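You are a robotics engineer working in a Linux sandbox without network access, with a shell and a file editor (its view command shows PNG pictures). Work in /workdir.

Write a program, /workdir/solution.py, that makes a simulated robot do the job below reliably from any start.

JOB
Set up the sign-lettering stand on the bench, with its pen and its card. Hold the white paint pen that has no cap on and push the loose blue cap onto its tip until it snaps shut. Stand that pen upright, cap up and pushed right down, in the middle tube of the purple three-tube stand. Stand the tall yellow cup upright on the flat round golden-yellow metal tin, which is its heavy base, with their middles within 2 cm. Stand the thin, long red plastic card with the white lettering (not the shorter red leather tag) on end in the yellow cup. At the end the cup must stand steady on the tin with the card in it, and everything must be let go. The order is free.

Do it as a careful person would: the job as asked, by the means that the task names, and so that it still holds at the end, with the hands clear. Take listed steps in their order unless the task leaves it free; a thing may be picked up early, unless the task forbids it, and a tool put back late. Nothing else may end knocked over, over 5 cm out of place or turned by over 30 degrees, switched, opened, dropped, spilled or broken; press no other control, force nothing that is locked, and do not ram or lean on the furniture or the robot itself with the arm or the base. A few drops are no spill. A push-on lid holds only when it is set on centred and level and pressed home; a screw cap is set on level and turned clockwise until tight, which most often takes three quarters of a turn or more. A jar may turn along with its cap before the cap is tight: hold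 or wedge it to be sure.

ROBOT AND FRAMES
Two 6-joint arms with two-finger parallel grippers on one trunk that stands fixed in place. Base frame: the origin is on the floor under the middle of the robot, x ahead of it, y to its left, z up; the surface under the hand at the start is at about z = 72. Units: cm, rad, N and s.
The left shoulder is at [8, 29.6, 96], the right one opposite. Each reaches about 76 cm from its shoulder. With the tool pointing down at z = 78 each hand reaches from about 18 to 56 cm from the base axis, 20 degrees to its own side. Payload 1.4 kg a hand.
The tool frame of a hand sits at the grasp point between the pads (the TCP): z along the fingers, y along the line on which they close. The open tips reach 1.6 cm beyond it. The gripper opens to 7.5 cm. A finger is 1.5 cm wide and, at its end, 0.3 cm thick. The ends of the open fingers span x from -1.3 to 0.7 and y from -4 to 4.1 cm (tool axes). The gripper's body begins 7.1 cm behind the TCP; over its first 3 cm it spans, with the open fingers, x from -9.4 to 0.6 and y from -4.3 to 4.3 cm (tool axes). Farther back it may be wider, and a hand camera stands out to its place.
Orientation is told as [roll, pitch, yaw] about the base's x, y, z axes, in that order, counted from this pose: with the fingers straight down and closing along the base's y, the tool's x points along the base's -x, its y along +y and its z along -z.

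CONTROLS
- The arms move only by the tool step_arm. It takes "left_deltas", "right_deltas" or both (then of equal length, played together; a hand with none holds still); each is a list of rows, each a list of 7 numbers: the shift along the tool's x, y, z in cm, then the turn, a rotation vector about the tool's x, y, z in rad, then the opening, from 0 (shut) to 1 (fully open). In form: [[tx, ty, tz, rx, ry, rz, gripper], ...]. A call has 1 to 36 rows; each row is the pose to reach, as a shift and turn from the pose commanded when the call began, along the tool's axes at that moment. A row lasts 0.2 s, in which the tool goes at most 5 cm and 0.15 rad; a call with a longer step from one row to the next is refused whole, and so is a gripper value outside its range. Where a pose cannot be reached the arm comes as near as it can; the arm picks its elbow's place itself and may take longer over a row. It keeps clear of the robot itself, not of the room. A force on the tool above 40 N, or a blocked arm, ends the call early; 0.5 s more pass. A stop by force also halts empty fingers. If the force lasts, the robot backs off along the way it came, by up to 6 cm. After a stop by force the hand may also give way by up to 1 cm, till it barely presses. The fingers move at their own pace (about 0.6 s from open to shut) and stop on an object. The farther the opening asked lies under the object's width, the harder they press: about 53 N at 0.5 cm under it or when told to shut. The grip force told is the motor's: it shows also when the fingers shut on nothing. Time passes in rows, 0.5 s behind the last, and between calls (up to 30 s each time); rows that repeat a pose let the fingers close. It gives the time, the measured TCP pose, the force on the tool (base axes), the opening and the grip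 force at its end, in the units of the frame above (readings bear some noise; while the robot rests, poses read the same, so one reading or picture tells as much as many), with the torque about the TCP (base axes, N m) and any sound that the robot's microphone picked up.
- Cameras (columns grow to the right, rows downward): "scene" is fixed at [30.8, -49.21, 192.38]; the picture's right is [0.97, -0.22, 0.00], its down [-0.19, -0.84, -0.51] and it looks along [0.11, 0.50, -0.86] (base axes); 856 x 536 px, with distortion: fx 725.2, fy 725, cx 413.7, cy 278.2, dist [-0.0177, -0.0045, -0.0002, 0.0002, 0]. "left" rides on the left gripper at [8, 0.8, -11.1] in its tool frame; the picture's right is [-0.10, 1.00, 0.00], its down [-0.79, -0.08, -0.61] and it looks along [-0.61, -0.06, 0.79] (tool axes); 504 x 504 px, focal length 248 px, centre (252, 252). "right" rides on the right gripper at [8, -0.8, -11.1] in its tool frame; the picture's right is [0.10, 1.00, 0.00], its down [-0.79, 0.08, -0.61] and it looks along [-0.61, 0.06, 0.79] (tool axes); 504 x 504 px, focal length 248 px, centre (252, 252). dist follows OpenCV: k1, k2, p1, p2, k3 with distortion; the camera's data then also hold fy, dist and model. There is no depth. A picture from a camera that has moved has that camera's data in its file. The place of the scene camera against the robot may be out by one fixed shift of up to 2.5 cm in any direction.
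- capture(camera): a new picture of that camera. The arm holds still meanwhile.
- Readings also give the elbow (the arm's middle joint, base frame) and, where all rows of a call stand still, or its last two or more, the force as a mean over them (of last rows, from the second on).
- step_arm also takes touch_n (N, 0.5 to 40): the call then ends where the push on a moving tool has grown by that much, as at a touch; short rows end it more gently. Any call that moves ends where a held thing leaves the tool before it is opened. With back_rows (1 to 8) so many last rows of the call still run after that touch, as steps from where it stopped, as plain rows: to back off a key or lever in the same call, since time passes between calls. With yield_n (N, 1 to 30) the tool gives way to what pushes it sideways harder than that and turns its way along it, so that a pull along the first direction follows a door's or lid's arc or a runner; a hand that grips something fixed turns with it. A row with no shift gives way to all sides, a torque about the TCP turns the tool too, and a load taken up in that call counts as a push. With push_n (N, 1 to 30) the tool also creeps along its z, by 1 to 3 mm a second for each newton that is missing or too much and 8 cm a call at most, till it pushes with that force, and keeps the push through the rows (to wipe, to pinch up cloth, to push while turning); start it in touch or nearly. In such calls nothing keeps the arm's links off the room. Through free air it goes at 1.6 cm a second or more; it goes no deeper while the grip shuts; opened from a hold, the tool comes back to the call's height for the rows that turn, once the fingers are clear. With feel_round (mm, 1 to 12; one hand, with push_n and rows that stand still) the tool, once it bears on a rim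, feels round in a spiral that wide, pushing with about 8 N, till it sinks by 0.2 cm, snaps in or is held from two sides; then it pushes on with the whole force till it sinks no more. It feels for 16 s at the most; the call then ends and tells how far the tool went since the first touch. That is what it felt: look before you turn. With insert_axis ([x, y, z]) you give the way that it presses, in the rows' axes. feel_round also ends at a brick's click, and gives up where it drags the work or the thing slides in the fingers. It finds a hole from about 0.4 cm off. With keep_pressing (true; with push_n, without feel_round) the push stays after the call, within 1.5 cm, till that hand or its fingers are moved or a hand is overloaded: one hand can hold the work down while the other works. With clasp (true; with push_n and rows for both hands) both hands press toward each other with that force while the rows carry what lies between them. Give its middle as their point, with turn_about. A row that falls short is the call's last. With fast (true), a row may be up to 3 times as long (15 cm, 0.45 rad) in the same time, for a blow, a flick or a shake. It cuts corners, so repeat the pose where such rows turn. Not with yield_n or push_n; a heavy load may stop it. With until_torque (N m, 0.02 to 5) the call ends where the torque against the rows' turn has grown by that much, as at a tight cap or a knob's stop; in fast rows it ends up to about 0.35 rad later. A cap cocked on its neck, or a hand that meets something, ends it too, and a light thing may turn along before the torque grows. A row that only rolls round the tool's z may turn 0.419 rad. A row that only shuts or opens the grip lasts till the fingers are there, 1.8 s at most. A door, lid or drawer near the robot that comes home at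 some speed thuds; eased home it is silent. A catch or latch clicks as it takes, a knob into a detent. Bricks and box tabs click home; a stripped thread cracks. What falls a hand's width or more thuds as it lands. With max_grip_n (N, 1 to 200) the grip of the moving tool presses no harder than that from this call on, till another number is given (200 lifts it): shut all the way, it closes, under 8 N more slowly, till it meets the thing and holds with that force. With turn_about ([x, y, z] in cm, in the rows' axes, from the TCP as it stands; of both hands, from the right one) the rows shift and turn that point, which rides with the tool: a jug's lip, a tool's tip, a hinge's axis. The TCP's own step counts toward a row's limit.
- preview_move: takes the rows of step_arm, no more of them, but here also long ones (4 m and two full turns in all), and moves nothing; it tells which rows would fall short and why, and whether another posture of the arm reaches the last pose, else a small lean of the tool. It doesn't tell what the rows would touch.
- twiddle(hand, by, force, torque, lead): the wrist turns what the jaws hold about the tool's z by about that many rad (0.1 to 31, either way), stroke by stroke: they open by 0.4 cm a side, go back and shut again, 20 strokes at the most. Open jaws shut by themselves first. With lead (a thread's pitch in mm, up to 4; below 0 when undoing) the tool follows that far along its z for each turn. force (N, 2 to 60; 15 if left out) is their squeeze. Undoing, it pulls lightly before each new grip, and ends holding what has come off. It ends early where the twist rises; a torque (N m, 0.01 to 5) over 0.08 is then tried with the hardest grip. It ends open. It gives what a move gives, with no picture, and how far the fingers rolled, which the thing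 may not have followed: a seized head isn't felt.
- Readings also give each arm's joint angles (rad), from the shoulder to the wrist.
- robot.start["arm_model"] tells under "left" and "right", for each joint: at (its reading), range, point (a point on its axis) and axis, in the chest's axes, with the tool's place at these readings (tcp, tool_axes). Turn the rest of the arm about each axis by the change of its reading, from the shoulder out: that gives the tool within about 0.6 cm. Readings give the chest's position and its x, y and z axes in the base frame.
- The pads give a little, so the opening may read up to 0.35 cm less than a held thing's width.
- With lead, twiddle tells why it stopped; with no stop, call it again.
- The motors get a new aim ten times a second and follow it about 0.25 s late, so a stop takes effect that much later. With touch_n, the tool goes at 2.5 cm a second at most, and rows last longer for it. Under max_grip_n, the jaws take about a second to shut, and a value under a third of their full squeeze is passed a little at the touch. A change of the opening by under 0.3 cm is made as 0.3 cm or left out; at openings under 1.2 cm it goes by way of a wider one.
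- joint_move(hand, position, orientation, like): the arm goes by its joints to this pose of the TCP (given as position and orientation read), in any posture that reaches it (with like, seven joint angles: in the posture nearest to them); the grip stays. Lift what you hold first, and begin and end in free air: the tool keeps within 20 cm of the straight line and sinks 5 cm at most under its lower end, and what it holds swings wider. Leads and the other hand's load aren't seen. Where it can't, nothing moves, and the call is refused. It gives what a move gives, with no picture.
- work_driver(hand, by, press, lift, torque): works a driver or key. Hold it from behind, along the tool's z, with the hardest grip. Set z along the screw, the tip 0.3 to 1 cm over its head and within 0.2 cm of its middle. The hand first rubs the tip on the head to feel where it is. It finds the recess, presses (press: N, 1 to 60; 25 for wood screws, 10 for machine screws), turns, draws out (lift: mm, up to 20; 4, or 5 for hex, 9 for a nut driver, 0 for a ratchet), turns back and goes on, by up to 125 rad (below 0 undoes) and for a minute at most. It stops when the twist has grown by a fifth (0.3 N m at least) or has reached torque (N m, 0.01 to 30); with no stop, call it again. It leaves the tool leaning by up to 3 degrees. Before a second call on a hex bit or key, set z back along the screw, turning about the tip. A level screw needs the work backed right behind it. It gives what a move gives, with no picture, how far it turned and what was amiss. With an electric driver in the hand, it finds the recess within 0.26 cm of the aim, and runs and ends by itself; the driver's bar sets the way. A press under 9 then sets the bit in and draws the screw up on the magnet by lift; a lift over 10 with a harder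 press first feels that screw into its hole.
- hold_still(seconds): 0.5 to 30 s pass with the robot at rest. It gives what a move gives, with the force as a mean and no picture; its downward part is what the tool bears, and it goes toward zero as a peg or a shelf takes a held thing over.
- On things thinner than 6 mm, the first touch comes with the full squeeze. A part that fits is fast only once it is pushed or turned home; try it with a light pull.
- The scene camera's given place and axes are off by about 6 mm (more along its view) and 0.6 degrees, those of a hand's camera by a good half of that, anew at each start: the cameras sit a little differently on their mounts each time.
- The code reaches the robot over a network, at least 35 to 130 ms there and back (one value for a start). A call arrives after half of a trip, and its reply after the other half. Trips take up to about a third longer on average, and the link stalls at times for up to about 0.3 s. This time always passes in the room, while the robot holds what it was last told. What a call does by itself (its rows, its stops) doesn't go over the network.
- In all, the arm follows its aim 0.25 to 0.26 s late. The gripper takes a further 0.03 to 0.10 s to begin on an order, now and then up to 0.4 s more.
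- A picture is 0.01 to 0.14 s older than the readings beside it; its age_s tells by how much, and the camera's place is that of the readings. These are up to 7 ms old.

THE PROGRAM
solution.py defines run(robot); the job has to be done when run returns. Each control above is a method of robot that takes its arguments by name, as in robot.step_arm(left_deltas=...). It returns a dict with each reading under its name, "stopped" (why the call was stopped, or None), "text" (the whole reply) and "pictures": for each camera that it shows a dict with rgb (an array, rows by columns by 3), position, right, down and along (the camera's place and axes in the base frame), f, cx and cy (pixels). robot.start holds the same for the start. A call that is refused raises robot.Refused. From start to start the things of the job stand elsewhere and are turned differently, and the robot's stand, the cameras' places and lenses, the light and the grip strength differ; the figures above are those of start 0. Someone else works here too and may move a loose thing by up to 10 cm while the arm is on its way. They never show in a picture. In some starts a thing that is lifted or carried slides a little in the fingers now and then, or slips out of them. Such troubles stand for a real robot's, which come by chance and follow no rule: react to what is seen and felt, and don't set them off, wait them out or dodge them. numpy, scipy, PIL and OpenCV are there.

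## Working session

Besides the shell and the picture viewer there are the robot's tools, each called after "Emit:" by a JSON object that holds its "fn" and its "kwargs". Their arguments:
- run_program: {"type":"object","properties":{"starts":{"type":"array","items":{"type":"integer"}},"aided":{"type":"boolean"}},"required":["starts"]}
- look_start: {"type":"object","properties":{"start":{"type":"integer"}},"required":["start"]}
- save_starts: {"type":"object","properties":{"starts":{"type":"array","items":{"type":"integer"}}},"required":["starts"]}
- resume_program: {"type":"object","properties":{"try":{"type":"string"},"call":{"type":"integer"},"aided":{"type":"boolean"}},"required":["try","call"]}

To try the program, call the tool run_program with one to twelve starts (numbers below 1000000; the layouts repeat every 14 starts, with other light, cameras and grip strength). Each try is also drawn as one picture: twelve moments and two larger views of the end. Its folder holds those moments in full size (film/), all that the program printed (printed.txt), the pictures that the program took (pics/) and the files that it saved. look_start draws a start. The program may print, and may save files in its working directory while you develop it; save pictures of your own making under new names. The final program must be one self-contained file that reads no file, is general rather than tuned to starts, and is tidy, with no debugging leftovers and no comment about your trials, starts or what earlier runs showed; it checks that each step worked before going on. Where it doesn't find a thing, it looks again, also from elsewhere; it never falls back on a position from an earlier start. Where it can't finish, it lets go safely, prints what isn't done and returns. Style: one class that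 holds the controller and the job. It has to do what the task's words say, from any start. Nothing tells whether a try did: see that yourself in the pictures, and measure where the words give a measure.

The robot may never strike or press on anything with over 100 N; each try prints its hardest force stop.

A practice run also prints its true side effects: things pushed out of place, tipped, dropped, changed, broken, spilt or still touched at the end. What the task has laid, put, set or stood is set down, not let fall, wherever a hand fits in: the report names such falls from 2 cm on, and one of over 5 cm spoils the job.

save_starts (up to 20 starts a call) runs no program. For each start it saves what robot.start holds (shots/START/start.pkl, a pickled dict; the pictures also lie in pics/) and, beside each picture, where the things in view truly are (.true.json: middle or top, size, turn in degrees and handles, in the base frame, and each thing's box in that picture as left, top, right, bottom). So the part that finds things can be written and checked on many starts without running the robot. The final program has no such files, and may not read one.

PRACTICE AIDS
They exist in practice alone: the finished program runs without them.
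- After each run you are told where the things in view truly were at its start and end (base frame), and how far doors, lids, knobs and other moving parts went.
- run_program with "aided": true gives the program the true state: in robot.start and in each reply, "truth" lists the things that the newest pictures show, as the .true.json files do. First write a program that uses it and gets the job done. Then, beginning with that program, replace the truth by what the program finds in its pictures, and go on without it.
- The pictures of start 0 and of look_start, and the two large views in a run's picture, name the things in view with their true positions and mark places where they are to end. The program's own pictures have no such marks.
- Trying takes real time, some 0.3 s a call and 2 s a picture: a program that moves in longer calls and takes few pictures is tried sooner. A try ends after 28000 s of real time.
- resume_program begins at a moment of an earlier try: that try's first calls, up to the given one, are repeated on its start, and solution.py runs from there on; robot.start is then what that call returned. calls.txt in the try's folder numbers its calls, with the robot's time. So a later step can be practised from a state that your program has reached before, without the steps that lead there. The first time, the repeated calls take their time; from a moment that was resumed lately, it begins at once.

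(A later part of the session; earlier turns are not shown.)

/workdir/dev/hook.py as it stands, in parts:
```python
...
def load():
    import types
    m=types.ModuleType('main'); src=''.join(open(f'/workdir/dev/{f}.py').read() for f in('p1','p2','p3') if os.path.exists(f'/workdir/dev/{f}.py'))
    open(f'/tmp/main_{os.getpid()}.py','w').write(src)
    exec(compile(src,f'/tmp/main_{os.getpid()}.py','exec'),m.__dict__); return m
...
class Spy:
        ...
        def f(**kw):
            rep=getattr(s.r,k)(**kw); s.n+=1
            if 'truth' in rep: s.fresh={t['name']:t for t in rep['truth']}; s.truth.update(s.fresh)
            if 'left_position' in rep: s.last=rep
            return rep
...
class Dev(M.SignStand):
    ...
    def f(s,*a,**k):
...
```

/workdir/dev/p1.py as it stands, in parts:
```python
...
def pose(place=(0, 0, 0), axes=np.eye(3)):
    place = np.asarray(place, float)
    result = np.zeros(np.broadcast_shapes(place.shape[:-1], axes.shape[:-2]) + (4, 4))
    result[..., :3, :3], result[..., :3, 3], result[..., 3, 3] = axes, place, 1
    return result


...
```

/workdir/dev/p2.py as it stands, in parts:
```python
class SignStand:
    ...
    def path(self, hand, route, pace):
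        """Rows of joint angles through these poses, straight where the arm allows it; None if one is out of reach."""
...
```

```bash
cd /workdir; sed -n 260,500p dev/p3.py; cat dev/stub.py; cat dev/hook.py
```

```text
        self.release(hand)
        return hand

    def meet(self, giver, takes, stiff=False):
        """Holds the giver's load out with its top toward the other hand, and brings that one near. Of the other
        hand's poses in the load's axes, the one that was chosen is returned."""
        thing, taker, aloft = giver.load, self.other(giver), pose(100 * Z)
        in_the_way = [(aloft @ frame, part) for frame, part in self.hand_bodies(giver, self.tool(giver), giver.width)]
        room = np.min([self.clearance(taker, aloft @ self.where(thing) @ pose(back * Z) @ takes, taker.width, in_the_way)
                       for back in (0, 3, 7)], 0)
        unfit = 3 * np.abs((thing.pose @ takes)[:, 1, 1]) * stiff + 10 * ramp(room, 1.5, 0)
        x, y, z, yaw, rise, roll = grid((42, 47), (-10, 0, 10), (13, 18, 24), range(0, 360, 15), (-20, 0, 20, 40), range(0, 360, 15))
        offers = pose(np.c_[x, y, BENCH + z]) @ turn(Z, yaw) @ turn(Y, 90 - rise) @ turn(Z, roll) @ pose(-4 * Z)
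        offer, index = grid(np.flatnonzero(self.solve(giver, offers @ inv(thing.pose))[1] > 0.05), np.argsort(unfit)[:10]).astype(int)
        offers = offers[offer]
        gives, joins, waits = offers @ inv(thing.pose), offers @ takes[index], offers @ pose(7 * Z) @ takes[index]
        cost = z[offer] / 5 + unfit[index]
        if stiff:
            cost += 10 * np.max([strain(hand.arm, self.solve(hand, frames)[0], offers[:, :3, 3], offers[:, :3, 2]) ** 2 @ STIFFNESS
                                 for hand, frames in ((giver, gives), (taker, joins))], 0)
        best = self.choose([(giver, gives), (giver, gives @ pose(-RETREAT * Z)), (taker, joins), (taker, waits)], cost)
        if best is None:
            raise RuntimeError("the hands can't meet")
        self.make_way(giver, gives[best, :3, 3])
        self.travel(giver, gives[best])
        self.look(giver, thing)
        self.travel(taker, self.where(thing) @ pose(7 * Z) @ takes[index[best]])
        return takes[index[best]]

    def hand_over(self, thing):
        """The other hand takes a thing by its top end; of the card it takes the faces of whichever end is free."""
        giver, taker = thing.holder, self.other(thing.holder)
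        width, yaws, tilt = thing.width, np.arange(0, 360, 15), 33
        if thing is self.card:
            width, yaws = CARD_THICKNESS, np.array([90, 270])
            thing.pose = thing.pose @ turn(X, 180 * (apply(inv(thing.pose), PADS)[2] > 0))
        if thing.support is not None:  # the hand reaches the farther the more it is tilted
            self.locate(thing.support)
            place = apply(thing.support.pose, (thing.support.rim + HOVER - thing.foot + thing.handle) * Z)
            tilts = np.array([33, 37, 41, 45])
            tilt = tilts[np.argmax(self.solve(taker, hand_pose(place, heading(place - taker.arm.point[0]), tilts))[1] > 0.06)]
        self.lay_down(taker)
        self.grip(taker, width + 2)
        grasp = self.meet(giver, hand_pose(thing.handle * Z, yaws, tilt) @ pose((0.3 if thing.round else -0.3) * X))
        if self.close_in(taker, thing, grasp, (3.5, 2)):
            self.move(taker, self.where(thing) @ grasp, pace=0.5, within=0.15)
            if self.grasp(taker, thing, width):
                self.release(giver)
                self.look(taker, thing)
                return
        self.back_off(taker, 6)
        raise RuntimeError(f"the {thing.name} couldn't be handed over")

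    # ---------------------------------------------------------------- capping

    def cap_offset(self):
        """The middle of the cap's mouth in the pen's axes."""
        return apply(inv(self.where(self.pen)) @ self.where(self.cap), -CAP_END * Z)

    def mated(self):
        """Whether the hands hold the cap on the pen or just before its tip."""
        return self.left.load is self.cap and self.right.load is self.pen and norm(self.cap_offset() - PEN_NECK * Z) < 3

    def cap_pose(self, mouth, lean=np.zeros(3)):
        """The left tool's pose that has the cap's mouth at this place in the pen's axes, leaning by this rotation."""
        pen = self.where(self.pen)
        axes = pen[:3, :3].T @ self.where(self.cap)[:3, :3]
        return pen @ pose(mouth, rot(lean) @ rot(swing(axes[:, 2], Z)) @ axes) @ pose(CAP_END * Z) @ inv(self.cap.pose)

    def bear(self, stages):
        """Has the cap press on the pen. A stage is the joint angles of both arms and a force in the pen's axes."""
        pen, rows = self.where(self.pen), [[hand.aim] for hand in self.hands]
        for *postures, force in stages:
            for hand, angles, aims in zip(self.hands, postures, rows):
                aim = angles + strain(hand.arm, angles, apply(pen, PEN_NECK * Z), hand.side * pen[:3, :3] @ force)
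                aims += list(np.linspace(aims[-1], aim, 7)[1:])
        self.drive([(hand, aims[1:] + aims[-1:]) for hand, aims in zip(self.hands, rows)])

    def hook_on(self, direction):
        """Hooks the cap's rim over the pen's neck at a slant, draws it to the middle and straightens it."""
        side = rot(np.radians(direction) * Z) @ X
        lean = np.radians(13) * np.cross(side, Z)
        if self.solve(self.left, self.cap_pose(PEN_TIP * Z, lean))[1][0] < 0.05:
            return False
        for height, tolerance in ((PEN_TIP + 2, 0.6), (PEN_TIP + 0.4, 0.2), (PEN_NECK + 0.45, 0.13)):
            mouth = height * Z - 0.18 * side
            for _ in range(4):
                self.move(self.left, self.cap_pose(mouth, lean), pace=0.6, within=0.8 * tolerance)
                self.look(self.left, self.pen, self.cap)
                if height > PEN_TIP:
                    self.look(self.right, self.pen, self.cap)
                if norm((self.cap_offset() - mouth) * [1, 1, 0.4]) < tolerance:
                    break
        self.bear([(self.solve(self.left, self.cap_pose((PEN_NECK - depth) * Z - 0.18 * slant * side, slant * lean))[0][0],
                    self.right.angles, draw * side - 2.7 * Z)
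                   for depth, slant, draw in ((0.05, 1, 0), (0.15, 1, 2.5), (0.55, 0, 2), (1.05, 0, 0))])
        self.look(self.left, self.pen, self.cap)
        return self.cap_offset()[2] < PEN_NECK - 1

    def press_home(self):
        """Pushes harder step by step until the cap snaps, and tries it with a light pull."""
        for force in (6, 9, 11, 13, 16, 20):
            if "snap" not in self.heard:
                self.bear([(self.left.angles, self.right.angles, -force * Z)])
        self.bear([(self.left.angles, self.right.angles, 3 * Z)])
        self.relax(*self.hands)
        self.look(self.left, self.pen, self.cap)
        return "snap" in self.heard and self.cap_offset()[2] < PEN_SHOULDER + 0.8

    def part_hands(self):
        self.relax(*self.hands)
        self.move(self.left, self.cap_pose((PEN_TIP + 3) * Z), pace=0.5)
        self.heard = ""

    # ---------------------------------------------------------------- the job

    def cap_pen(self):
        if self.mated():
            self.part_hands()
        for _ in range(2):
            self.hold_by_top(self.cap, self.left)
            self.fetch(self.left, self.cap)
            self.fetch(self.right, self.pen)
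        self.meet(self.right, pose(CAP_SEAT * Z) @ turn(Z, np.arange(0, 360, 10)) @ inv(self.cap.pose), stiff=True)
        self.look(self.left, self.pen, self.cap)
        self.look(self.right, self.pen, self.cap)
        self.heard, offer = "", self.tool(self.right)
        for direction in (0, 180, 90, 270, 45, 225):
            if self.hook_on(direction) and self.press_home():
                break
            self.part_hands()
            self.move(self.right, offer)
        else:
            raise RuntimeError("the cap won't go on")
        self.capped, self.left.load, self.pen.parts = True, self.pen, [self.pen.parts[0], cap_body(CAP_SEAT)]
        self.pen.mark, self.pen.patch = 4.6 * Z, (2, 14)
        self.settle_at(self.pen, self.cap.pose @ pose(-CAP_SEAT * Z), self.left, IN_HAND)
        self.things = [thing for thing in self.things if thing is not self.cap]
        self.release(self.right)
        self.look(self.right, self.pen)
        self.look(self.left, self.pen)

    def stand_pen(self):
        self.hold_by_top(self.pen, self.left)
        self.confirm(self.put(self.pen, sink=1.2), self.pen)

    def stand_cup(self):
        self.hold_by_top(self.cup, self.left)
        self.confirm(self.put(self.cup, sink=0.3), self.cup)

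    def stand_card(self):
        if self.card.holder is None and self.card.doubt and self.red_in_cup():
            self.card_in = True
            return
        self.hold_by_top(self.card, self.right)
        if self.plan_put(self.card) is None:
            self.hand_over(self.card)
        self.put(self.card, sink=-0.2)
        self.card_in = self.red_in_cup()
        self.card.doubt = int(not self.card_in)

    def confirm(self, hand, thing):
        """Sees where a thing has come to stand, from elsewhere if need be."""
        if not self.look(hand, thing, thing.support):
            self.find(thing)

    def red_in_cup(self):
        """Looks down into the cup for the card."""
        x, y = grid(np.arange(-2.8, 2.9, 0.1), np.arange(-2.8, 2.9, 0.1))
        mouth = np.c_[x, y, np.full(len(x), self.cup.rim)][np.hypot(x, y) < 2.8]
        for hand in self.nearest_first(self.cup.pose[:3, 3]):
            if self.inspect(hand, apply(self.cup.pose, self.cup.rim * Z), 9, slant=0) and self.look(hand, self.cup):
                pixels = project(self.view, apply(self.relate(hand, self.cup)[0], mouth))
                if sample(self.view.like["red"], pixels[None]).mean() > 0.01:
                    return True
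        return False

    def in_place(self, thing):
        if thing.pose is None or thing.support.pose is None or thing.holder or not self.upright(thing):
            return False
        gap = self.offset(thing) - thing.support.seat * Z
        return not thing.doubt and norm(gap[:2]) < 1.2 and gap[2] < 0.6

    def undone(self):
        """The steps that are left, each with what is wrong while it is."""
        steps = [(self.capped, self.cap_pen, "the cap is not on the pen"),
                 (self.in_place(self.pen), self.stand_pen, "the pen does not stand in the middle tube"),
                 (self.in_place(self.cup), self.stand_cup, "the cup does not stand on the tin"),
                 (self.card_in, self.stand_card, "the card is not in the cup")]
        return [(step, fault) for done, step, fault in steps if not done]

    def recover(self):
        """After a mishap: stops pressing, and takes each hand away from what it is close to."""
        self.relax(*self.hands)
        for hand in () if self.mated() else sorted(self.hands, key=lambda hand: hand.load is not None):
            if self.clearance(hand, [self.tool(hand)], hand.width, self.bodies([hand, hand.load]))[0] < 1:
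                if hand.load is None:
                    self.back_off(hand, 4)
                else:
                    self.move(hand, pose(3 * Z) @ self.tool(hand), pace=0.8)

    def let_go(self, hand):
        """Gives up the load, if there is one: on a free spot, or else on what lies straight below it."""
        if self.mated():
            self.attempt(self.part_hands)
        if not self.attempt(self.lay_down, hand) and hand.load is not None:
            thing = hand.load
            rows = self.path(hand, [pose((BENCH - self.bottom(thing, self.where(thing))) * Z) @ self.tool(hand)], 0.5)
            if rows is not None:
                self.drive([(hand, rows)], touch_n=6)
            self.settle_at(thing, self.where(thing), None, ON_BENCH)
            self.release(hand)

    def attempt(self, step, *arguments):
        try:
            step(*arguments)
            return True
        except (RuntimeError, self.robot.Refused) as trouble:
            print(f"{step.__name__}: {trouble}")
            return False

    def run(self):
        self.attempt(self.survey)
        for _ in range(14):
            steps = self.undone()
            if not steps:
                break
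            if not self.attempt(steps[0][0]):
                self.attempt(self.recover)
        for hand in self.hands:
            self.attempt(self.let_go, hand)
            self.attempt(self.park, hand)
        faults = [fault for _, fault in self.undone()]
        print("Not done: " + "; ".join(faults) if faults else "The sign-lettering stand is set up.")


def run(robot):
    SignStand(robot).run()
import sys
sys.path.insert(0,'/workdir/dev')
import hook
def run(robot):
    hook.Dev(robot).run()
"dev subclass: logging and overlays"
import sys,os,pickle,time,copy
import numpy as np, cv2
np.set_printoptions(precision=2,suppress=True,linewidth=170)
NAMES={'stand':'paint pen stand','tin':'wax tin','cup':'pen cup','card':'colour swatch','pen':'paint pen','cap':'paint pen cap'}
def load():
    import types
    m=types.ModuleType('main'); src=''.join(open(f'/workdir/dev/{f}.py').read() for f in('p1','p2','p3') if os.path.exists(f'/workdir/dev/{f}.py'))
    open(f'/tmp/main_{os.getpid()}.py','w').write(src)
    exec(compile(src,f'/tmp/main_{os.getpid()}.py','exec'),m.__dict__); return m
M=load()
class Spy:
    def __init__(s,r): s.r=r; s.start=r.start; s.Refused=getattr(r,'Refused',Exception); s.n=0; s.truth={t['name']:t for t in r.start.get('truth',[])}; s.last=r.start; s.fresh=dict(s.truth)
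    def __getattr__(s,k):
        def f(**kw):
            rep=getattr(s.r,k)(**kw); s.n+=1
            if 'truth' in rep: s.fresh={t['name']:t for t in rep['truth']}; s.truth.update(s.fresh)
            if 'left_position' in rep: s.last=rep
            return rep
        return f
class Dev(M.SignStand):
    out='.'
    def __init__(s,robot):
        s.f=open(os.path.join(s.out,'log.txt'),'w'); s.k=0
        super().__init__(Spy(robot))
    def log(s,*a): print(f'[{s.robot.n}]',*a,file=s.f,flush=True)
    def fit(s,view,thing,guess,reaches):
        m=super().fit(view,thing,guess,reaches)
        if len(reaches)>2 and m.quality>s.best.get(thing.name,(None,0))[1]: s.best[thing.name]=(m,m.quality)
        return m
    def fuse(s,view,thing,match):
        ok=super().fuse(view,thing,match); s.fused[thing.name]=(match,ok); s.view=view; return ok
    def study(s,hand,picture,wanted):
        s.best={};s.fused={}; t0=time.time()
        state=dict(things=s.things,hands=s.hands,cov=s.cov,hand=hand.name,picture=picture,wanted=[w.name for w in wanted],truth=s.robot.fresh,extra={k:getattr(s,k) for k in('capped','card_in','cap','heard') if hasattr(s,k)})
        s.k=s.robot.n if s.robot.n else s.k-1
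        if s.out=='.':
            os.makedirs('st',exist_ok=True); pickle.dump(state,open(f'st/{s.k}.pkl','wb'))
        r=super().study(hand,picture,wanted)
        o=cv2.resize(picture['rgb'][:335,:,::-1],None,fx=2,fy=2,interpolation=cv2.INTER_CUBIC); V=M.Record(focal=picture['f'],centre=np.array([picture['cx'],picture['cy']])); txt=[]
        for th in s.things:
            m,ok=s.fused.get(th.name,(s.best.get(th.name,(None,))[0],False))
            if m is None: continue
            for a,g in zip(M.project(V,m.points),m.good): cv2.circle(o,tuple(np.round((a+.5)*2-.5).astype(int)),1,((0,255,0) if ok else (0,255,255)) if g else (0,0,255),-1)
            t=s.robot.fresh.get(NAMES[th.name]); e=''
            if ok and t and 'centre' in t: e=str((s.where(th)[:3,3]-t['centre']).round(2)).replace('  ',' ')
            txt.append(f"{th.name}{'' if ok else '?'} q{m.quality:.2f} s{m.share:.1f} m{getattr(m,'misfit',-1):.0f}{e}")
        cv2.putText(o,f'{s.k} {hand.name}',(5,25),0,0.9,(255,0,255),2)
        os.makedirs(os.path.join(s.out,'ov'),exist_ok=True); cv2.imwrite(os.path.join(s.out,f'ov/{s.k:03d}.jpg'),o)
        s.log('look',hand.name[0],[w.name for w in wanted],r,'%.1fs'%(time.time()-t0),' | '.join(txt))
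        s.img=o
        return r
    def attempt(s,step,*a):
        if getattr(s,'fails',0)>=s.maxfail and step.__name__ not in('park','lay_down','recover','let_go'): return False
        r=super().attempt(step,*a); s.fails=getattr(s,'fails',0)+(not r); return r
    def recover(s):
        if getattr(s,'fails',0)<s.maxfail: super().recover()
    maxfail=4
    def note(s,reply):
        super().note(reply)
        extra=[l for l in reply['text'].split('\n') if not l.startswith(('left_','right_','t:','chest','left joints','right joints','truth'))]
        if extra or reply['stopped']: s.log('  reply',reply['stopped'],extra)
def traced(name):
    def f(s,*a,**k):
        d=lambda x:getattr(x,'name',None) or (str(x[:3,3].round(1)) if isinstance(x,np.ndarray) and x.shape==(4,4) else (str(x) if isinstance(x,(int,float,str)) else '.'))
        try: r=getattr(M.SignStand,name)(s,*a,**k)
        except RuntimeError as e:
            s.log('FAIL',name,*map(d,a),e); raise
        x=''
        if name in('move','travel'):
            g=M.twist(a[1],s.tool(a[0])); x=f"err {g[:3]} {np.degrees(g[3:]).round(1)} F{s.robot.last[a[0].name+'_wrist_force']}"
        if name=='grip': x=f"w {a[0].width} f {s.robot.last[a[0].name+'_finger_force']}"
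        if name in('hook_on','press_home'): x=f'{r} {s.cap_offset()} {np.degrees((M.inv(s.where(s.pen))@s.where(s.cap))[:2,2])}'
        if name in('take','red_in_cup'): x=r
        s.log(name,*map(d,a),x); return r
    f.__name__=name; return f
for n in 'move travel grip take put release meet hand_over find cap_pen stand_pen stand_cup stand_card hook_on press_home lay_down red_in_cup fetch'.split():
    if hasattr(M.SignStand,n): setattr(Dev,n,traced(n))

class Drop(Dev):
    """practice only: lets a load fall once, half way through its nth carry"""
    plan=None; maxfail=6
    def play(s,hand,rows):
        if s.plan and hand.load is not None and len(rows)>12:
            name='capped' if hand.load is s.pen and s.capped else hand.load.name
            if name==s.plan[0]:
                s.nth=getattr(s,'nth',0)+1
                if s.nth==s.plan[1]:
                    share,tip=s.plan[2:]; s.plan=None; k=int(len(rows)*share); Dev.play(s,hand,rows[:k]); key=hand.name+'_deltas'
                    w=min(1,(hand.width+2)/7.5); up=s.tool(hand)[2,:3]*(3 if tip else 0); ax=(s.tool(hand)[:3,:3].T@np.cross(np.cross(M.Z,s.tool(hand)[:3,1]),M.Z)) if 0 else np.array([1.,0,0])
                    R=[[*map(float,up*a),*map(float,ax*tip*a),0.] for a in np.linspace(0,1,10)[1:]]
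                    s.robot.step_arm(**{key:R+[R[-1][:6]+[w]]*5+[[*map(float,up*(1+2*a)),*R[-1][3:6],w] for a in (.3,.6,1)]*bool(tip)+([[*map(float,up*3*a),*map(float,ax*tip*a),w] for a in np.linspace(1,0,10)[1:]] if tip else [])})
                    s.log('DROPPED',name); return Dev.play(s,hand,rows[k:] if len(rows)>k else rows[-1:])
        return Dev.play(s,hand,rows)
```

```bash
cd /workdir; cat dev/p1.py dev/p2.py dev/p3.py > solution.py; python3 -c "import solution"; cp solution.py bak/sol_018.py; cat dev/dry.py; cat dev/l2.sh dev/lg.sh; cat dev/plans.txt; cat dev/stub_drop.py
```

```text
"kinematic dry run: dry.py layouts [nperturb]"
import sys,pickle,time,io,contextlib;sys.path.insert(0,'/workdir/dev')
import numpy as np
from hook import M,NAMES
from numpy.linalg import inv,norm
np.set_printoptions(precision=1,suppress=True,linewidth=200)
CL,LAY=pickle.load(open('/workdir/dev/clutter.pkl','rb'))
class R:
    class Refused(Exception): pass
class Dry(M.SignStand):
    def __init__(s,k,rng=None,which=None,mode=None):
        r=R(); r.start=pickle.load(open(f'/workdir/shots/{k}/start.pkl','rb')); super().__init__(r)
        L=LAY[k]; st=np.array(L['paint pen stand']['centre'])*[1,1,0]; s.t=0; s.note_=[]; s.ctx=[]; s.mode=mode
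        s.cl=[(n,M.pose(np.r_[(c+st)[:2],0])@M.turn(M.Z,yaw),M.block((-z[0]/2,z[0]/2),(-z[1]/2,z[1]/2),f) if abs(z[0]-z[1])>0.3 else M.lathe([(z[0]/2,f[0]),(z[0]/2,f[1])])) for n,c,z,yaw,tilt,f in CL]
        s.edge=st[0]-21
        for t in s.things:
            T=L[NAMES[t.name]]; yaw={'pen':T['yaw']-90,'stand':0}.get(t.name,T['yaw'])
            t.pose=M.pose(np.r_[T['centre'][:2],72])@M.turn(M.Z,yaw)@t.rests[0]
        s.desc=''
        if which=='capped':
            which='pen'; s.capped=True; s.pen.parts=[s.pen.parts[0],M.cap_body(M.CAP_SEAT)]; s.things=s.things[:-1]; s.pen.pose[:2,3]=st[:2]+[-9,0]
        if which:
            t=getattr(s,which); p0=t.pose
            for _ in range(200):
                d=rng.normal(size=2); d*=rng.uniform(4,10)/norm(d); yaw=rng.uniform(-30,30) if mode!='drop' else rng.uniform(-180,180)
                t.pose=M.pose(np.r_[p0[:2,3]+d,72])@M.turn(M.Z,yaw)@M.pose(axes=p0[:3,:3],place=[0,0,p0[2,3]-72])
                if mode=='drop': t.pose=M.pose(np.r_[p0[:2,3]+d,72])@M.turn(M.Z,yaw)@t.rests[0 if which=='card' else -1]
                pts=np.vstack([M.apply(t.pose,p.cover) for p in t.parts])
                if pts[:,0].min()>s.edge and s.dist(pts,[(f,p) for f,p in s.bodies([t,*s.hands])]+[(f,p) for n,f,p in s.cl]).min()>1: break
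            s.desc=f'{which} {d} {yaw:.0f}'
        s.worst={}
    def dist(s,pts,obs):
        out=[]
        for f,p in obs:
            pl=p.planes@inv(f); out.append((pts@pl[:,:3].T+pl[:,3]).max(1).min() if norm(pts[:,:2]-f[:2,3],axis=1).min()<14 else 9)
        return np.array(out)
    def study(s,*a): return True
    def look(s,hand,*w):
        for t in s.things: t.doubt=0
        s.t+=1; return True
    def red_in_cup(s):
        return any(s.inspect(h,M.apply(s.cup.pose,s.cup.rim*M.Z),9,slant=0) for h in s.nearest_first(s.cup.pose[:3,3]))
    def trim(s,*a): pass
    def press_home(s): return True
    def hook_on(s,d):
        for dd in (0,180,90,270):
            side=M.rot(np.radians(dd)*M.Z)@M.X; lean=np.radians(13)*np.cross(side,M.Z)
            for h in (M.PEN_TIP+2,M.PEN_NECK):
                if s.solve(s.left,s.cap_pose(h*M.Z,lean))[1][0]<-0.015: s.note_.append(f'hook{dd} unreachable')
        s.move(s.left,s.cap_pose(M.PEN_SHOULDER*M.Z))
        if MEET: s.note_.append(str([s.where(s.pen)[:3,3],s.where(s.pen)[:3,2],s.left.angles,s.right.angles,[round(float(s.solve(h,s.tool(h))[1][0]),2) for h in s.hands]]).replace('array',''))
        return True
    def grasp(s,hand,thing,width):
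        s.w=width; return super().grasp(hand,thing,width)
    def drive(s,paths,**o):
        for hand,path in paths:
            prev=M.forward(hand.arm,hand.aim)[0]
            for row in path:
                f=M.forward(hand.arm,row)[0]; g=M.twist(prev,f); prev=f
                if norm(g[:3])>5 or norm(g[3:])>0.15: s.note_.append(f'ROW {norm(g[:3]):.1f} {norm(g[3:]):.2f}')
            for row in path[::2]:
                tool=s.kinematics(hand,row)[0]
                pts=np.vstack([M.apply(f,p.cover) for f,p in s.hand_bodies(hand,tool,hand.width)]+([M.apply(tool@hand.load.pose,p.cover) for p in hand.load.parts] if hand.load else []))
                if pts[:,2].min()<84:
                    d=s.dist(pts,[(f,p) for n,f,p in s.cl])
                    if d.min()<1: k=(s.cl[d.argmin()][0],'/'.join(s.ctx)); s.worst[k]=min(s.worst.get(k,9),round(float(d.min()),1))
            hand.aim=hand.angles=np.array(path[-1]); s.t+=0.2*len(path)+0.6
            hand.width=hand.opening if hand.opening>0 else (hand.width if hand.load else s.w)
def wrap(n):
    def f(s,*a,**k):
        s.ctx.append(n+':'+','.join(x.name for x in a if hasattr(x,'name')))
        if n in('lay_down',) and a[0].load or n in('hand_over',): s.note_.append(s.ctx[-1])
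        if VERB: print('  '*len(s.ctx),s.ctx[-1])
        try: return getattr(M.SignStand,n)(s,*a,**k)
        except RuntimeError as e:
            if not hasattr(e,'c'): e.c=1; s.note_.append(f"FAIL {'/'.join(s.ctx)}: {e}")
            raise
        finally: s.ctx.pop()
    f.__name__=n; return f
VERB=False; import os; MEET=os.environ.get('MEET')
for n in 'take put meet hand_over lay_down make_way park inspect cap_pen stand_pen stand_cup stand_card'.split(): setattr(Dry,n,wrap(n))
def one(a):
    k,seed,which,mode=a; t0=time.time()
    d=Dry(k,np.random.default_rng(seed),which,mode)
    with contextlib.redirect_stdout(io.StringIO() if not VERB else sys.stdout): d.run()
    n=[]
    for x in d.note_:
        if x not in n and x not in('lay_down:right','hand_over:card'): n.append(x)
    return f"{k}/{seed} {d.desc} {'ok' if not d.undone() else 'UNDONE'} t{d.t:.0f} cpu{time.time()-t0:.0f} p{d.note_.count('hand_over:card')} l{sum(x.startswith('lay') for x in d.note_)} {n[:4]} {d.worst or ''}"
if __name__=='__main__':
    from multiprocessing import Pool
    ks=eval(sys.argv[1]); jobs=[(k,0,None,None) for k in ks]
    if len(sys.argv)>2: jobs=[(k,100*k+i,w,sys.argv[4] if len(sys.argv)>4 else None) for w in sys.argv[2].split(',') for k in ks for i in eval(sys.argv[3])]
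    if len(jobs)==1: VERB=True; print(one(jobs[0]))
    else:
        with Pool(2) as P:
            for r in P.imap(one,jobs): print(r,flush=True)
#!/bin/bash
# l2.sh run pattern thing lines
awk "/$2/{f=1} f" /workdir/runs/$1/log.txt | python3 -c "
import sys,re
keep='$3'.split(',')
for l in list(sys.stdin)[:${4:-30}]:
    l=re.sub(r' +',' ',l.rstrip())
    if ' look ' in l:
        m=re.match(r'(.*? [\d.]+s) ?(.*)',l); l=m[1]+' '+' | '.join(p for p in m[2].split(' | ') if p.split(' ')[0].rstrip('?') in keep)
    if re.match(r'\[\d+\] (move|travel)',l): l=l.split(' err')[0]+' e'+l.split(' err')[1].split(']')[0]+']'
    print(l[:210])
"
#!/bin/bash
sed 's/stand[?]* q[^|]*| //; s/tin[?]* q[^|]*| //; s/cup[?]* q[^|]*| //; s/card[?]* q[^|]*| //; s/array//g; s/  */ /g' /workdir/runs/$1/log.txt | cut -c1-${2:-230}
{1:('cap',1,0.5,0),2:('pen',1,0.6,0),3:('capped',1,0.5,0),5:('cup',1,0.4,0.9),8:('card',2,0.5,0),9:('cap',2,0.7,0)}
import sys
sys.path.insert(0,'/workdir/dev')
import hook,numpy as np,pickle
PLANS=eval(open('/workdir/dev/plans.txt').read())
def run(robot):
    T={t['name']:t for t in robot.start['truth']}
    L=pickle.load(open('/workdir/dev/clutter.pkl','rb'))[1]
    k=min(range(14),key=lambda k:np.linalg.norm(np.array(L[k]['colour swatch']['centre'])-T['colour swatch']['centre']))
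    d=hook.Drop(robot); d.plan=PLANS.get(k); d.run()
```

Emit:
{"fn": "run_program", "kwargs": {"starts": [123,100,101,104]}}

```text
start 123: the program ran to its end; ended at 302 s after 186 calls; force stops 0; side effects: none; picture: runs/018_start123/film.png
truly, at the start (base frame, cm): paint pen middle [45.1, -9.9, 72.8], turned 91.0 degrees; paint pen stand middle well top [49.0, 10.0, 72.8], turned 0.0 degrees; pen cup middle [43.4, 35.0, 76.5], turned 141.0 degrees; wax tin middle [39.7, -1.2, 73.0], turned -7.0 degrees; colour swatch middle [33.2, 18.6, 72.2], turned -166.0 degrees; pen tub top [43.4, 35.0, 72.4], turned 141.0 degrees; wheeled stand middle [5.5, 299.0, 33.7], turned 0.0 degrees; paint pen stand middle [49.0, 10.0, 74.4], turned 0.0 degrees; paint pen cap middle [43.0, -28.0, 74.0], turned 0.0 degrees; brass insert middle [55.5, -5.5, 72.6], turned -92.0 degrees; printed vase middle [60.1, 27.1, 76.5], turned 20.0 degrees; idler wheel middle [56.2, -20.0, 72.9], turned -88.0 degrees; printed mount middle [56.0, 1.5, 72.9], turned -88.0 degrees; paint pot cap middle [62.5, 12.5, 77.2], turned -92.0 degrees; brass insert middle [59.0, -7.5, 72.6], turned -88.0 degrees; paint pot middle [62.5, 12.5, 74.7], turned -92.0 degrees
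truly, at the end (base frame, cm): paint pen middle [49.2, 9.8, 78.9], turned 105.0 degrees; paint pen stand middle well top [49.0, 10.0, 72.8], turned 0.0 degrees; pen cup middle [39.9, -1.1, 78.5], turned 83.0 degrees; wax tin middle [39.7, -1.2, 73.0], turned -7.0 degrees; colour swatch middle [40.1, -0.9, 78.1], turned 132.0 degrees; pen tub top [39.9, -1.1, 74.4], turned 83.0 degrees; wheeled stand middle [5.5, 299.0, 33.7], turned 0.0 degrees; paint pen cap middle [49.2, 9.8, 84.3], turned 6.0 degrees; paint pen stand middle [49.0, 10.0, 74.4], turned 0.0 degrees; ball bearing middle [55.5, -28.5, 72.3], turned -92.0 degrees; idler wheel middle [56.2, -20.0, 72.9], turned -88.0 degrees; printed vase middle [60.1, 27.1, 76.5], turned 20.0 degrees; ball bearing middle [59.5, -30.0, 72.3], turned -88.0 degrees; badge back middle [56.2, -40.0, 72.3], turned -88.0 degrees; printed vase middle [60.2, 38.0, 76.5], turned 0.0 degrees; game turret middle [49.0, 50.0, 74.8], turned -95.0 degrees
truly, parts that move: bench scale tare button slides from 0 (shut) to 3 (open) mm: -0 at the start, -0 to -0 on the way, -0 at the end; bench scale power switch turns from 0 (shut) to 24 (open) degrees: -0 at the start, -0 to -0 on the way, -0 at the end
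The sign-lettering stand is set up.

start 100: the program ran to its end; ended at 305 s after 180 calls; force stops 0; side effects: none; picture: runs/018_start100/film.png
truly, at the start (base frame, cm): paint pen middle [50.1, -9.9, 72.8], turned 91.0 degrees; paint pen stand middle well top [54.0, 10.0, 72.8], turned 0.0 degrees; pen cup middle [50.1, 28.3, 76.5], turned 107.0 degrees; wax tin middle [49.1, -1.5, 73.0], turned -80.0 degrees; colour swatch middle [38.4, 27.7, 72.2], turned 103.0 degrees; wheeled stand middle [10.5, 299.0, 33.7], turned 0.0 degrees; paint pen stand middle [54.0, 10.0, 74.4], turned 0.0 degrees; printed vase middle [65.1, 27.1, 76.5], turned 20.0 degrees; printed vase middle [65.2, 38.0, 76.5], turned 0.0 degrees; paint pot cap middle [67.5, 12.5, 77.2], turned -92.0 degrees; game turret middle [54.0, 50.0, 74.8], turned -95.0 degrees; paint pen cap middle [48.0, -28.0, 74.0], turned 0.0 degrees; paint pot middle [67.5, 12.5, 74.7], turned -92.0 degrees; game turret middle [48.0, 56.0, 74.8], turned -88.0 degrees; printed mount middle [61.0, 1.5, 72.9], turned -88.0 degrees; paint pot cap middle [73.0, 15.0, 77.2], turned -95.0 degrees
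truly, at the end (base frame, cm): paint pen middle [54.1, 9.7, 78.9], turned 115.0 degrees; paint pen stand middle well top [53.9, 10.0, 72.8], turned 0.0 degrees; pen cup middle [49.2, -1.7, 78.5], turned 68.0 degrees; wax tin middle [49.1, -1.5, 73.0], turned -80.0 degrees; colour swatch middle [49.1, -1.8, 78.1], turned 119.0 degrees; pen tub top [49.2, -1.7, 74.4], turned 68.0 degrees; wheeled stand middle [10.5, 299.0, 33.7], turned 0.0 degrees; paint pen cap middle [54.1, 9.7, 84.3], turned 52.0 degrees; paint pen stand middle [53.9, 10.0, 74.4], turned 0.0 degrees; ball bearing middle [60.5, -28.5, 72.3], turned -92.0 degrees; idler wheel middle [61.2, -20.0, 72.9], turned -88.0 degrees; printed vase middle [65.1, 27.1, 76.5], turned 20.0 degrees; game turret middle [54.0, 50.0, 74.8], turned -95.0 degrees; badge back middle [61.2, -40.0, 72.3], turned -88.0 degrees; ball bearing middle [64.5, -30.0, 72.3], turned -88.0 degrees; printed vase middle [65.2, 38.0, 76.5], turned 0.0 degrees
truly, parts that move: bench scale tare button slides from 0 (shut) to 3 (open) mm: -0 at the start, -0 to -0 on the way, -0 at the end; insert press power switch turns from 0 (shut) to 24 (open) degrees: -0 at the start, -0 to -0 on the way, -0 at the end
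The sign-lettering stand is set up.

start 101: the program ran to its end; ended at 318 s after 210 calls; force stops 0; side effects: none; picture: runs/018_start101/film.png
truly, at the start (base frame, cm): paint pen middle [50.1, -14.9, 72.8], turned 91.0 degrees; paint pen stand middle well top [54.0, 5.0, 72.8], turned 0.0 degrees; pen cup middle [46.4, 26.4, 76.5], turned 45.0 degrees; wax tin middle [47.6, -7.4, 73.0], turned -102.0 degrees; colour swatch middle [37.1, 28.0, 72.2], turned -87.0 degrees; pen tub top [46.4, 26.4, 72.4], turned 45.0 degrees; paint pen stand middle [54.0, 5.0, 74.4], turned 0.0 degrees; paint pen cap middle [48.0, -33.0, 74.0], turned 0.0 degrees; printed vase middle [65.1, 22.1, 76.5], turned 20.0 degrees; badge front middle [61.2, -53.5, 72.3], turned -88.0 degrees; badge back middle [61.2, -45.0, 72.3], turned -88.0 degrees; paint pot cap middle [67.5, 7.5, 77.2], turned -92.0 degrees; printed mount middle [61.0, -3.5, 72.9], turned -88.0 degrees; paint pot middle [67.5, 7.5, 74.7], turned -92.0 degrees; printed vase middle [65.2, 33.0, 76.5], turned 0.0 degrees; leather key tag middle [63.0, -63.0, 72.2], turned -88.0 degrees
truly, at the end (base frame, cm): paint pen middle [54.2, 4.8, 78.9], turned 92.0 degrees; paint pen stand middle well top [54.0, 5.0, 72.8], turned 0.0 degrees; pen cup middle [47.5, -7.5, 78.5], turned 13.0 degrees; wax tin middle [47.6, -7.4, 73.0], turned -102.0 degrees; colour swatch middle [47.4, -7.8, 78.1], turned 13.0 degrees; pen tub top [47.5, -7.5, 74.4], turned 13.0 degrees; paint pen cap middle [54.2, 4.8, 84.3], turned 51.0 degrees; game turret middle [54.0, 45.0, 74.8], turned -95.0 degrees; game turret middle [48.0, 51.0, 74.8], turned -88.0 degrees; idler wheel middle [61.2, -25.0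, 72.9], turned -88.0 degrees; paint pen stand middle [54.0, 5.0, 74.4], turned 0.0 degrees; ball bearing middle [60.5, -33.5, 72.3], turned -92.0 degrees; printed vase middle [65.1, 22.1, 76.5], turned 20.0 degrees; printed vase middle [65.2, 33.0, 76.5], turned 0.0 degrees; brass insert middle [60.5, -10.5, 72.6], turned -92.0 degrees; ball bearing middle [64.5, -35.0, 72.3], turned -88.0 degrees
truly, parts that move: bench scale tare button slides from 0 (shut) to 3 (open) mm: -0 at the start, -0 to -0 on the way, -0 at the end; insert press power switch turns from 0 (shut) to 24 (open) degrees: -0 at the start, -0 to -0 on the way, -0 at the end
The sign-lettering stand is set up.

start 104: the program ran to its end; ended at 321 s after 203 calls; force stops 0; side effects: none; picture: runs/018_start104/film.png
truly, at the start (base frame, cm): paint pen middle [55.1, -4.9, 72.8], turned 91.0 degrees; paint pen stand middle well top [59.0, 15.0, 72.8], turned 0.0 degrees; pen cup middle [58.6, 28.3, 76.5], turned -162.0 degrees; wax tin middle [53.0, 4.6, 73.0], turned -16.0 degrees; colour swatch middle [45.5, 21.5, 72.2], turned -70.0 degrees; pen tub top [58.6, 28.3, 72.4], turned -162.0 degrees; wheeled stand middle [15.5, 304.0, 33.7], turned 0.0 degrees; paint pen stand middle [59.0, 15.0, 74.4], turned 0.0 degrees; printed vase middle [70.1, 32.1, 76.5], turned 20.0 degrees; paint pen cap middle [53.0, -23.0, 74.0], turned 0.0 degrees; paint pot cap middle [72.5, 17.5, 77.2], turned -92.0 degrees; game turret middle [59.0, 55.0, 74.8], turned -95.0 degrees; printed mount middle [66.0, 6.5, 72.9], turned -88.0 degrees; printed vase middle [70.2, 43.0, 76.5], turned 0.0 degrees; paint pot middle [72.5, 17.5, 74.7], turned -92.0 degrees; game turret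 middle [53.0, 61.0, 74.8], turned -88.0 degrees
truly, at the end (base frame, cm): paint pen middle [59.3, 15.1, 78.9], turned 107.0 degrees; paint pen stand middle well top [59.0, 15.0, 72.8], turned 0.0 degrees; pen cup middle [53.1, 4.5, 78.5], turned 169.0 degrees; wax tin middle [53.0, 4.6, 73.0], turned -16.0 degrees; colour swatch middle [53.2, 4.5, 78.1], turned 97.0 degrees; pen tub top [53.1, 4.5, 74.4], turned 169.0 degrees; wheeled stand middle [15.5, 304.0, 33.7], turned 0.0 degrees; paint pen cap middle [59.3, 15.1, 84.3], turned -18.0 degrees; paint pen stand middle [59.0, 15.0, 74.4], turned 0.0 degrees; ball bearing middle [65.5, -23.5, 72.3], turned -92.0 degrees; idler wheel middle [66.2, -15.0, 72.9], turned -88.0 degrees; badge back middle [66.2, -35.0, 72.3], turned -88.0 degrees; printed vase middle [70.1, 32.1, 76.5], turned 20.0 degrees; ball bearing middle [69.5, -25.0, 72.3], turned -88.0 degrees; paint pot cap middle [72.5, 17.5, 77.2], turned -92.0 degrees; game turret middle [59.0, 55.0, 74.8], turned -95.0 degrees
truly, parts that move: bench scale tare button slides from 0 (shut) to 3 (open) mm: -0 at the start, -0 to -0 on the way, -0 at the end; insert press power switch turns from 0 (shut) to 24 (open) degrees: -0 at the start, -0 to -0 on the way, -0 at the end
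The sign-lettering stand is set up.
```

View /workdir/runs/018_start123/film.png

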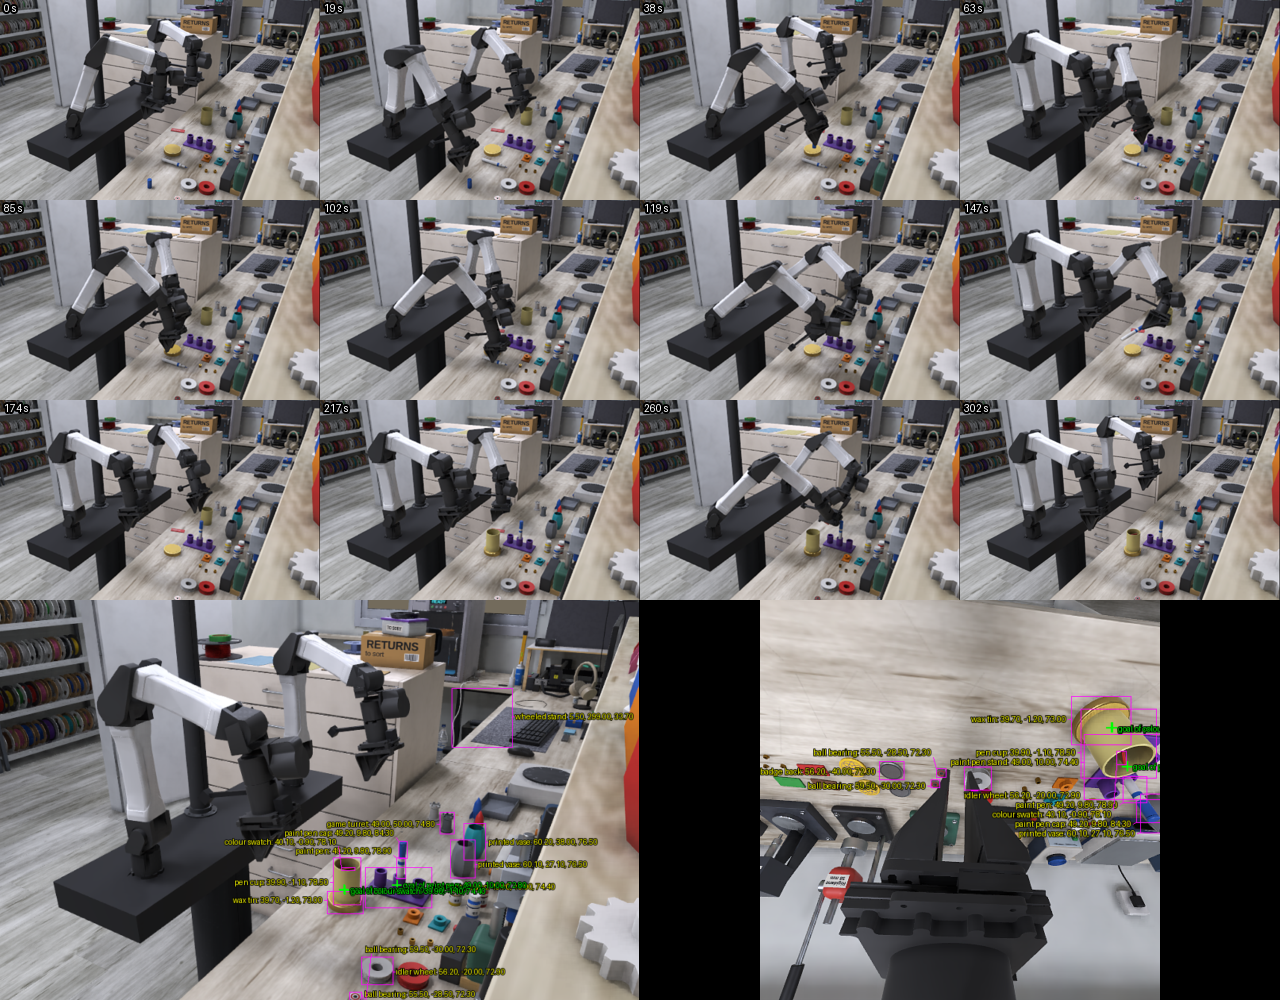

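```bash
cd /workdir; ls runs | tail -12; grep -n "DROPPED\|FAIL\|hand_over\|take \|grip" runs/017_start37/log.txt | cut -c1-150 | head -50; cat dev/rp.py
```

```text
015_start9
016_start11
017_start29
017_start30
017_start31
017_start33
017_start36
017_start37
018_start100
018_start101
018_start104
018_start123
12:[8] take left cap False
14:[9] grip right 3.7199999999999998 w 3.71 f 0.0
22:[18] grip right 0 200 w 1.6 f 56.8
25:[20] take right cap True
30:[27] grip right 3.2 w 3.2 f 0.1
37:[31] grip left 3.7199999999999998 w 3.71 f 0.0
45:[39] grip left 0 200 w 1.63 f 56.5
48:[41] take left cap True
51:[43] DROPPED cap
52:[44] FAIL travel left [41.  13.9 78. ] the cap has slipped out of the left hand
53:[44] FAIL take right pen the cap has slipped out of the left hand
54:[44] FAIL fetch right pen the cap has slipped out of the left hand
55:[44] FAIL cap_pen the cap has slipped out of the left hand
61:[49] grip right 3.7199999999999998 w 3.71 f 0.1
69:[61] grip right 0 200 w 1.66 f 57.6
72:[63] take right cap True
75:[64] grip left 3.7199999999999998 w 3.71 f 0.1
79:[68] FAIL travel left [48.7 12.3 87.3] the left arm was stopped: out of reach
80:[68] FAIL meet right . the left arm was stopped: out of reach
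81:[68] FAIL hand_over cap the left arm was stopped: out of reach
82:[68] FAIL cap_pen the left arm was stopped: out of reach
85:[70] grip left 3.7199999999999998 w 3.71 f 0.1
97:[94] grip left 0 200 w 2.94 f 56.9
98:[95] grip left 3.7199999999999998 w 3.74 f 0.1
100:[96] FAIL hand_over cap the cap couldn't be handed over
101:[96] FAIL cap_pen the cap couldn't be handed over
103:[98] grip left 3.7199999999999998 w 3.74 f 0.1
115:[121] grip left 0 200 w 2.85 f 57.4
116:[122] grip left 3.7199999999999998 w 3.78 f 0.1
118:[123] FAIL hand_over cap the cap couldn't be handed over
119:[123] FAIL cap_pen the cap couldn't be handed over
121:[125] grip left 3.7199999999999998 w 3.78 f 0.1
133:[142] grip left 0 200 w 2.88 f 57.5
134:[143] grip left 3.7199999999999998 w 3.68 f 0.1
136:[144] FAIL hand_over cap the cap couldn't be handed over
137:[144] FAIL cap_pen the cap couldn't be handed over
139:[146] grip left 3.7199999999999998 w 3.68 f 0.1
151:[164] grip left 0 200 w 2.94 f 57.6
152:[165] grip left 3.7199999999999998 w 3.74 f 0.0
154:[166] FAIL hand_over cap the cap couldn't be handed over
155:[166] FAIL cap_pen the cap couldn't be handed over
161:[173] grip right 3.23 w 3.23 f 0.1
"replay saved looks: rp.py run k[,k..] [thing] ; a+b runs them in sequence"
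import sys;sys.path.insert(0,'/workdir/dev')
from hook import *
from crop import zoom,sheet
def restore(d,path,robot=None):
    S=pickle.load(open(path,'rb')); cat=M.catalogue()
    d.finger,d.fixed=M.gripper_parts(); d.things=S['things']; d.hands=tuple(S['hands']); d.left,d.right=d.hands; d.cov=S['cov']; d.heard=''; d.capped=d.card_in=False
    for k,v in S.get('extra',{}).items(): setattr(d,k,v)
    for t in d.things:
        capped=t.name=='pen' and t.parts[-1].corners[:,2].max()>6.5
        for k,v in vars(cat[t.name]).items():
            if k not in('pose','holder','freedom','doubt','origin') and not(capped and hasattr(t,k)) or not hasattr(t,k): setattr(t,k,v)
        if t.freedom.ndim==1: t.freedom=np.diag(t.freedom)
        setattr(d,t.name,t)
    return S
def offline(run,k):
    d=Dev.__new__(Dev); d.out='/tmp/o'; d.f=sys.stdout; d.k=0
    S=restore(d,f'/workdir/runs/{run}/st/{k}.pkl'); d.robot=M.Record(n=k,fresh=S['truth']); return d,S
def replay(run,ks):
    d,S=offline(run,ks[0])
    for k in ks:
        S=pickle.load(open(f'/workdir/runs/{run}/st/{k}.pkl','rb')); d.robot.n=k; d.robot.fresh=S['truth']
        for h,g in zip(d.hands,S['hands']): d.follow(h,M.forward(h.arm,g.angles)[0]); h.width=g.width
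        d.study(getattr(d,S['hand']),S['picture'],[getattr(d,n) for n in S['wanted']])
        yield d,S
if __name__=='__main__':
    ims=[]
    for grp in sys.argv[2].split(','):
        for d,S in replay(sys.argv[1],[int(k) for k in grp.split('+')]):
            if d.cap.holder and d.pen.holder and not d.capped: print('   offset',d.cap_offset(),np.degrees((M.inv(d.where(d.pen))@d.where(d.cap))[:2,2]))
            if len(sys.argv)>3:
                ms=[d.fused[n][0] if n in d.fused else d.best[n][0] for n in sys.argv[3].split(',') if n in d.best]
                if ms: ims.append(zoom(S['picture']['rgb'],M.Record(points=np.vstack([m.points for m in ms]),good=np.concatenate([m.good for m in ms]))))
            else: ims.append(d.img)
    if ims: sheet(ims,min(len(ims),4 if len(sys.argv)>3 else 2))
def resume(robot,run,k):
    d=Dev.__new__(Dev); d.f=open('log.txt','w'); d.k=0; d.robot=Spy(robot); d.robot.n=k
    S=restore(d,f'/workdir/runs/{run}/st/{k}.pkl'); d.robot.fresh=S['truth']
    d.study(getattr(d,S['hand']),S['picture'],[getattr(d,n) for n in S['wanted']]); return d
```

```bash
cd /workdir; export OMP_NUM_THREADS=1 OPENBLAS_NUM_THREADS=1; dev/l2.sh 017_start37 "DROPPED" cap 48 | cut -c1-170; python3 - <<'E'
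import pickle,sys,numpy as np
sys.path.insert(0,'dev')
import hook
np.set_printoptions(precision=2,suppress=True)
import os
print(sorted(int(f[:-4]) for f in os.listdir('runs/017_start37/st')))
for k in (58,63,72,87):
    p=f'runs/017_start37/st/{k}.pkl'
    if os.path.exists(p):
        S=pickle.load(open(p,'rb')); c=[t for t in S['things'] if t.name=='cap'][0]; print(k,c.holder and c.holder.name,c.pose[:3,2],c.pose[:3,3],S['truth'].get('paint pen cap'))
E
```

```text
[43] DROPPED cap
[44] FAIL travel left [41. 13.9 78. ] the cap has slipped out of the left hand
[44] FAIL take right pen the cap has slipped out of the left hand
[44] FAIL fetch right pen the cap has slipped out of the left hand
[44] FAIL cap_pen the cap has slipped out of the left hand
[46] travel left [37.6 15.8 88.4] e [-0.04 0.06 -0.19]
[47] look l ['cap'] True 0.2s cap q1.00 s1.0 m1[ 0.22 -0.07 -0.03]
[47] find cap
[47] lay_down right
[48] travel left [33. 36.8 96. ] e [-0.08 0.02 -0.13]
[49] grip right 3.7199999999999998 w 3.71 f 0.1
[51] travel right [40.8 10.6 80.6] e [-0.11 -0.22 -0.63]
[52] look r ['cap'] True 0.1s cap q0.75 s1.0 m2[ 0.2 -0.08 -0.03]
[54] move right [40.8 10.6 77.6] e [ 0.03 -0.1 -0.01]
[55] look r ['cap'] True 0.1s cap q0.72 s1.0 m0[ 0.2 -0.08 -0.03]
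[58] move right [40.8 10.6 74.3] e [-0. 0.02 0. ]
[59] look r ['cap'] True 0.1s cap q0.77 s1.0 m4[ 0.2 -0.06 -0.03]
[60] move right [40.8 10.6 73.4] e [ 0.1 -0.21 0.35]
[61] grip right 0 200 w 1.66 f 57.6
[62] move right [40.9 10.5 75.3] e [-0.04 -0.05 -0.31]
[63] look r ['cap'] True 0.1s cap q0.89 s0.5 m0[ 0.29 -0.15 0.02]
[63] take right cap True
[63] fetch right cap
[63] lay_down left
[64] grip left 3.7199999999999998 w 3.71 f 0.1
[66] travel right [43.6 6.9 82.2] e [-0.17 -0.08 -0.43]
[67] look r ['cap'] True 0.1s cap q0.77 s0.6 m0[ 0.15 -0.12 0.01]
[68] reply None ['left hand out of reach, approached as far as the arm can: row 14 (row 14: the arm would meet the other arm; short by 1.3 cm and 0.035 rad)']
[68] FAIL travel left [48.7 12.3 87.3] the left arm was stopped: out of reach
[68] FAIL meet right . the left arm was stopped: out of reach
[68] FAIL hand_over cap the left arm was stopped: out of reach
[68] FAIL cap_pen the left arm was stopped: out of reach
[69] reply None ['right hand out of reach, approached as far as the arm can: row 2 (row 2: the arm would meet the other arm; short by 0.7 cm and 0.017 rad)']
[69] lay_down left
[70] grip left 3.7199999999999998 w 3.71 f 0.1
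[71] travel left [33. 26. 96.] e [-0.08 -0.15 -0.26]
[72] travel right [50.3 -2.8 81.7] e [-0.07 0.11 0.51]
[73] look r ['cap'] True 0.1s cap q0.88 s0.5 m1[ 0.11 -0.06 -0.03]
[75] travel left [44.4 2. 88. ] e [-0.09 -0.15 -0.3 ]
[75] meet right .
[76] look l ['cap'] True 0.1s cap q0.90 s0.7 m4[ 0.24 -0.2 -0.05]
[83] move left [47.9 2.1 85. ] e [ 0.04 -0.12 -0.02]
[84] look l ['cap'] True 0.1s cap q0.97 s0.8 m15[ 0.16 -0.21 -0.05]
[88] move left [48.5 0.9 84.3] e [-0.04 -0.08 0.13]
[89] look l ['cap'] True 0.1s cap q0.95 s0.8 m12[ 0.17 -0.15 -0.07]
[93] move left [49.2 -0.8 83.4] e [ 0.11 -0.09 0.07]
[94] grip left 0 200 w 2.94 f 56.9
[95] grip left 3.7199999999999998 w 3.74 f 0.1
[-2, -1, 2, 4, 6, 8, 11, 14, 16, 20, 24, 29, 33, 35, 37, 41, 47, 52, 55, 59, 63, 67, 73, 76, 84, 89, 102, 105, 110, 116, 129, 132, 135, 139, 150, 153, 158, 161, 170, 175]
63 right [-1.  0. -0.] [-1.42  0.    0.92] {'name': 'paint pen cap', 'centre': [39.1, 11.0, 74.1], 'size': [1.8, 1.8, 4.0], 'yaw': 80.0, 'tilt': 91, 'foot_top_z': [72.9, 75.4]}
```

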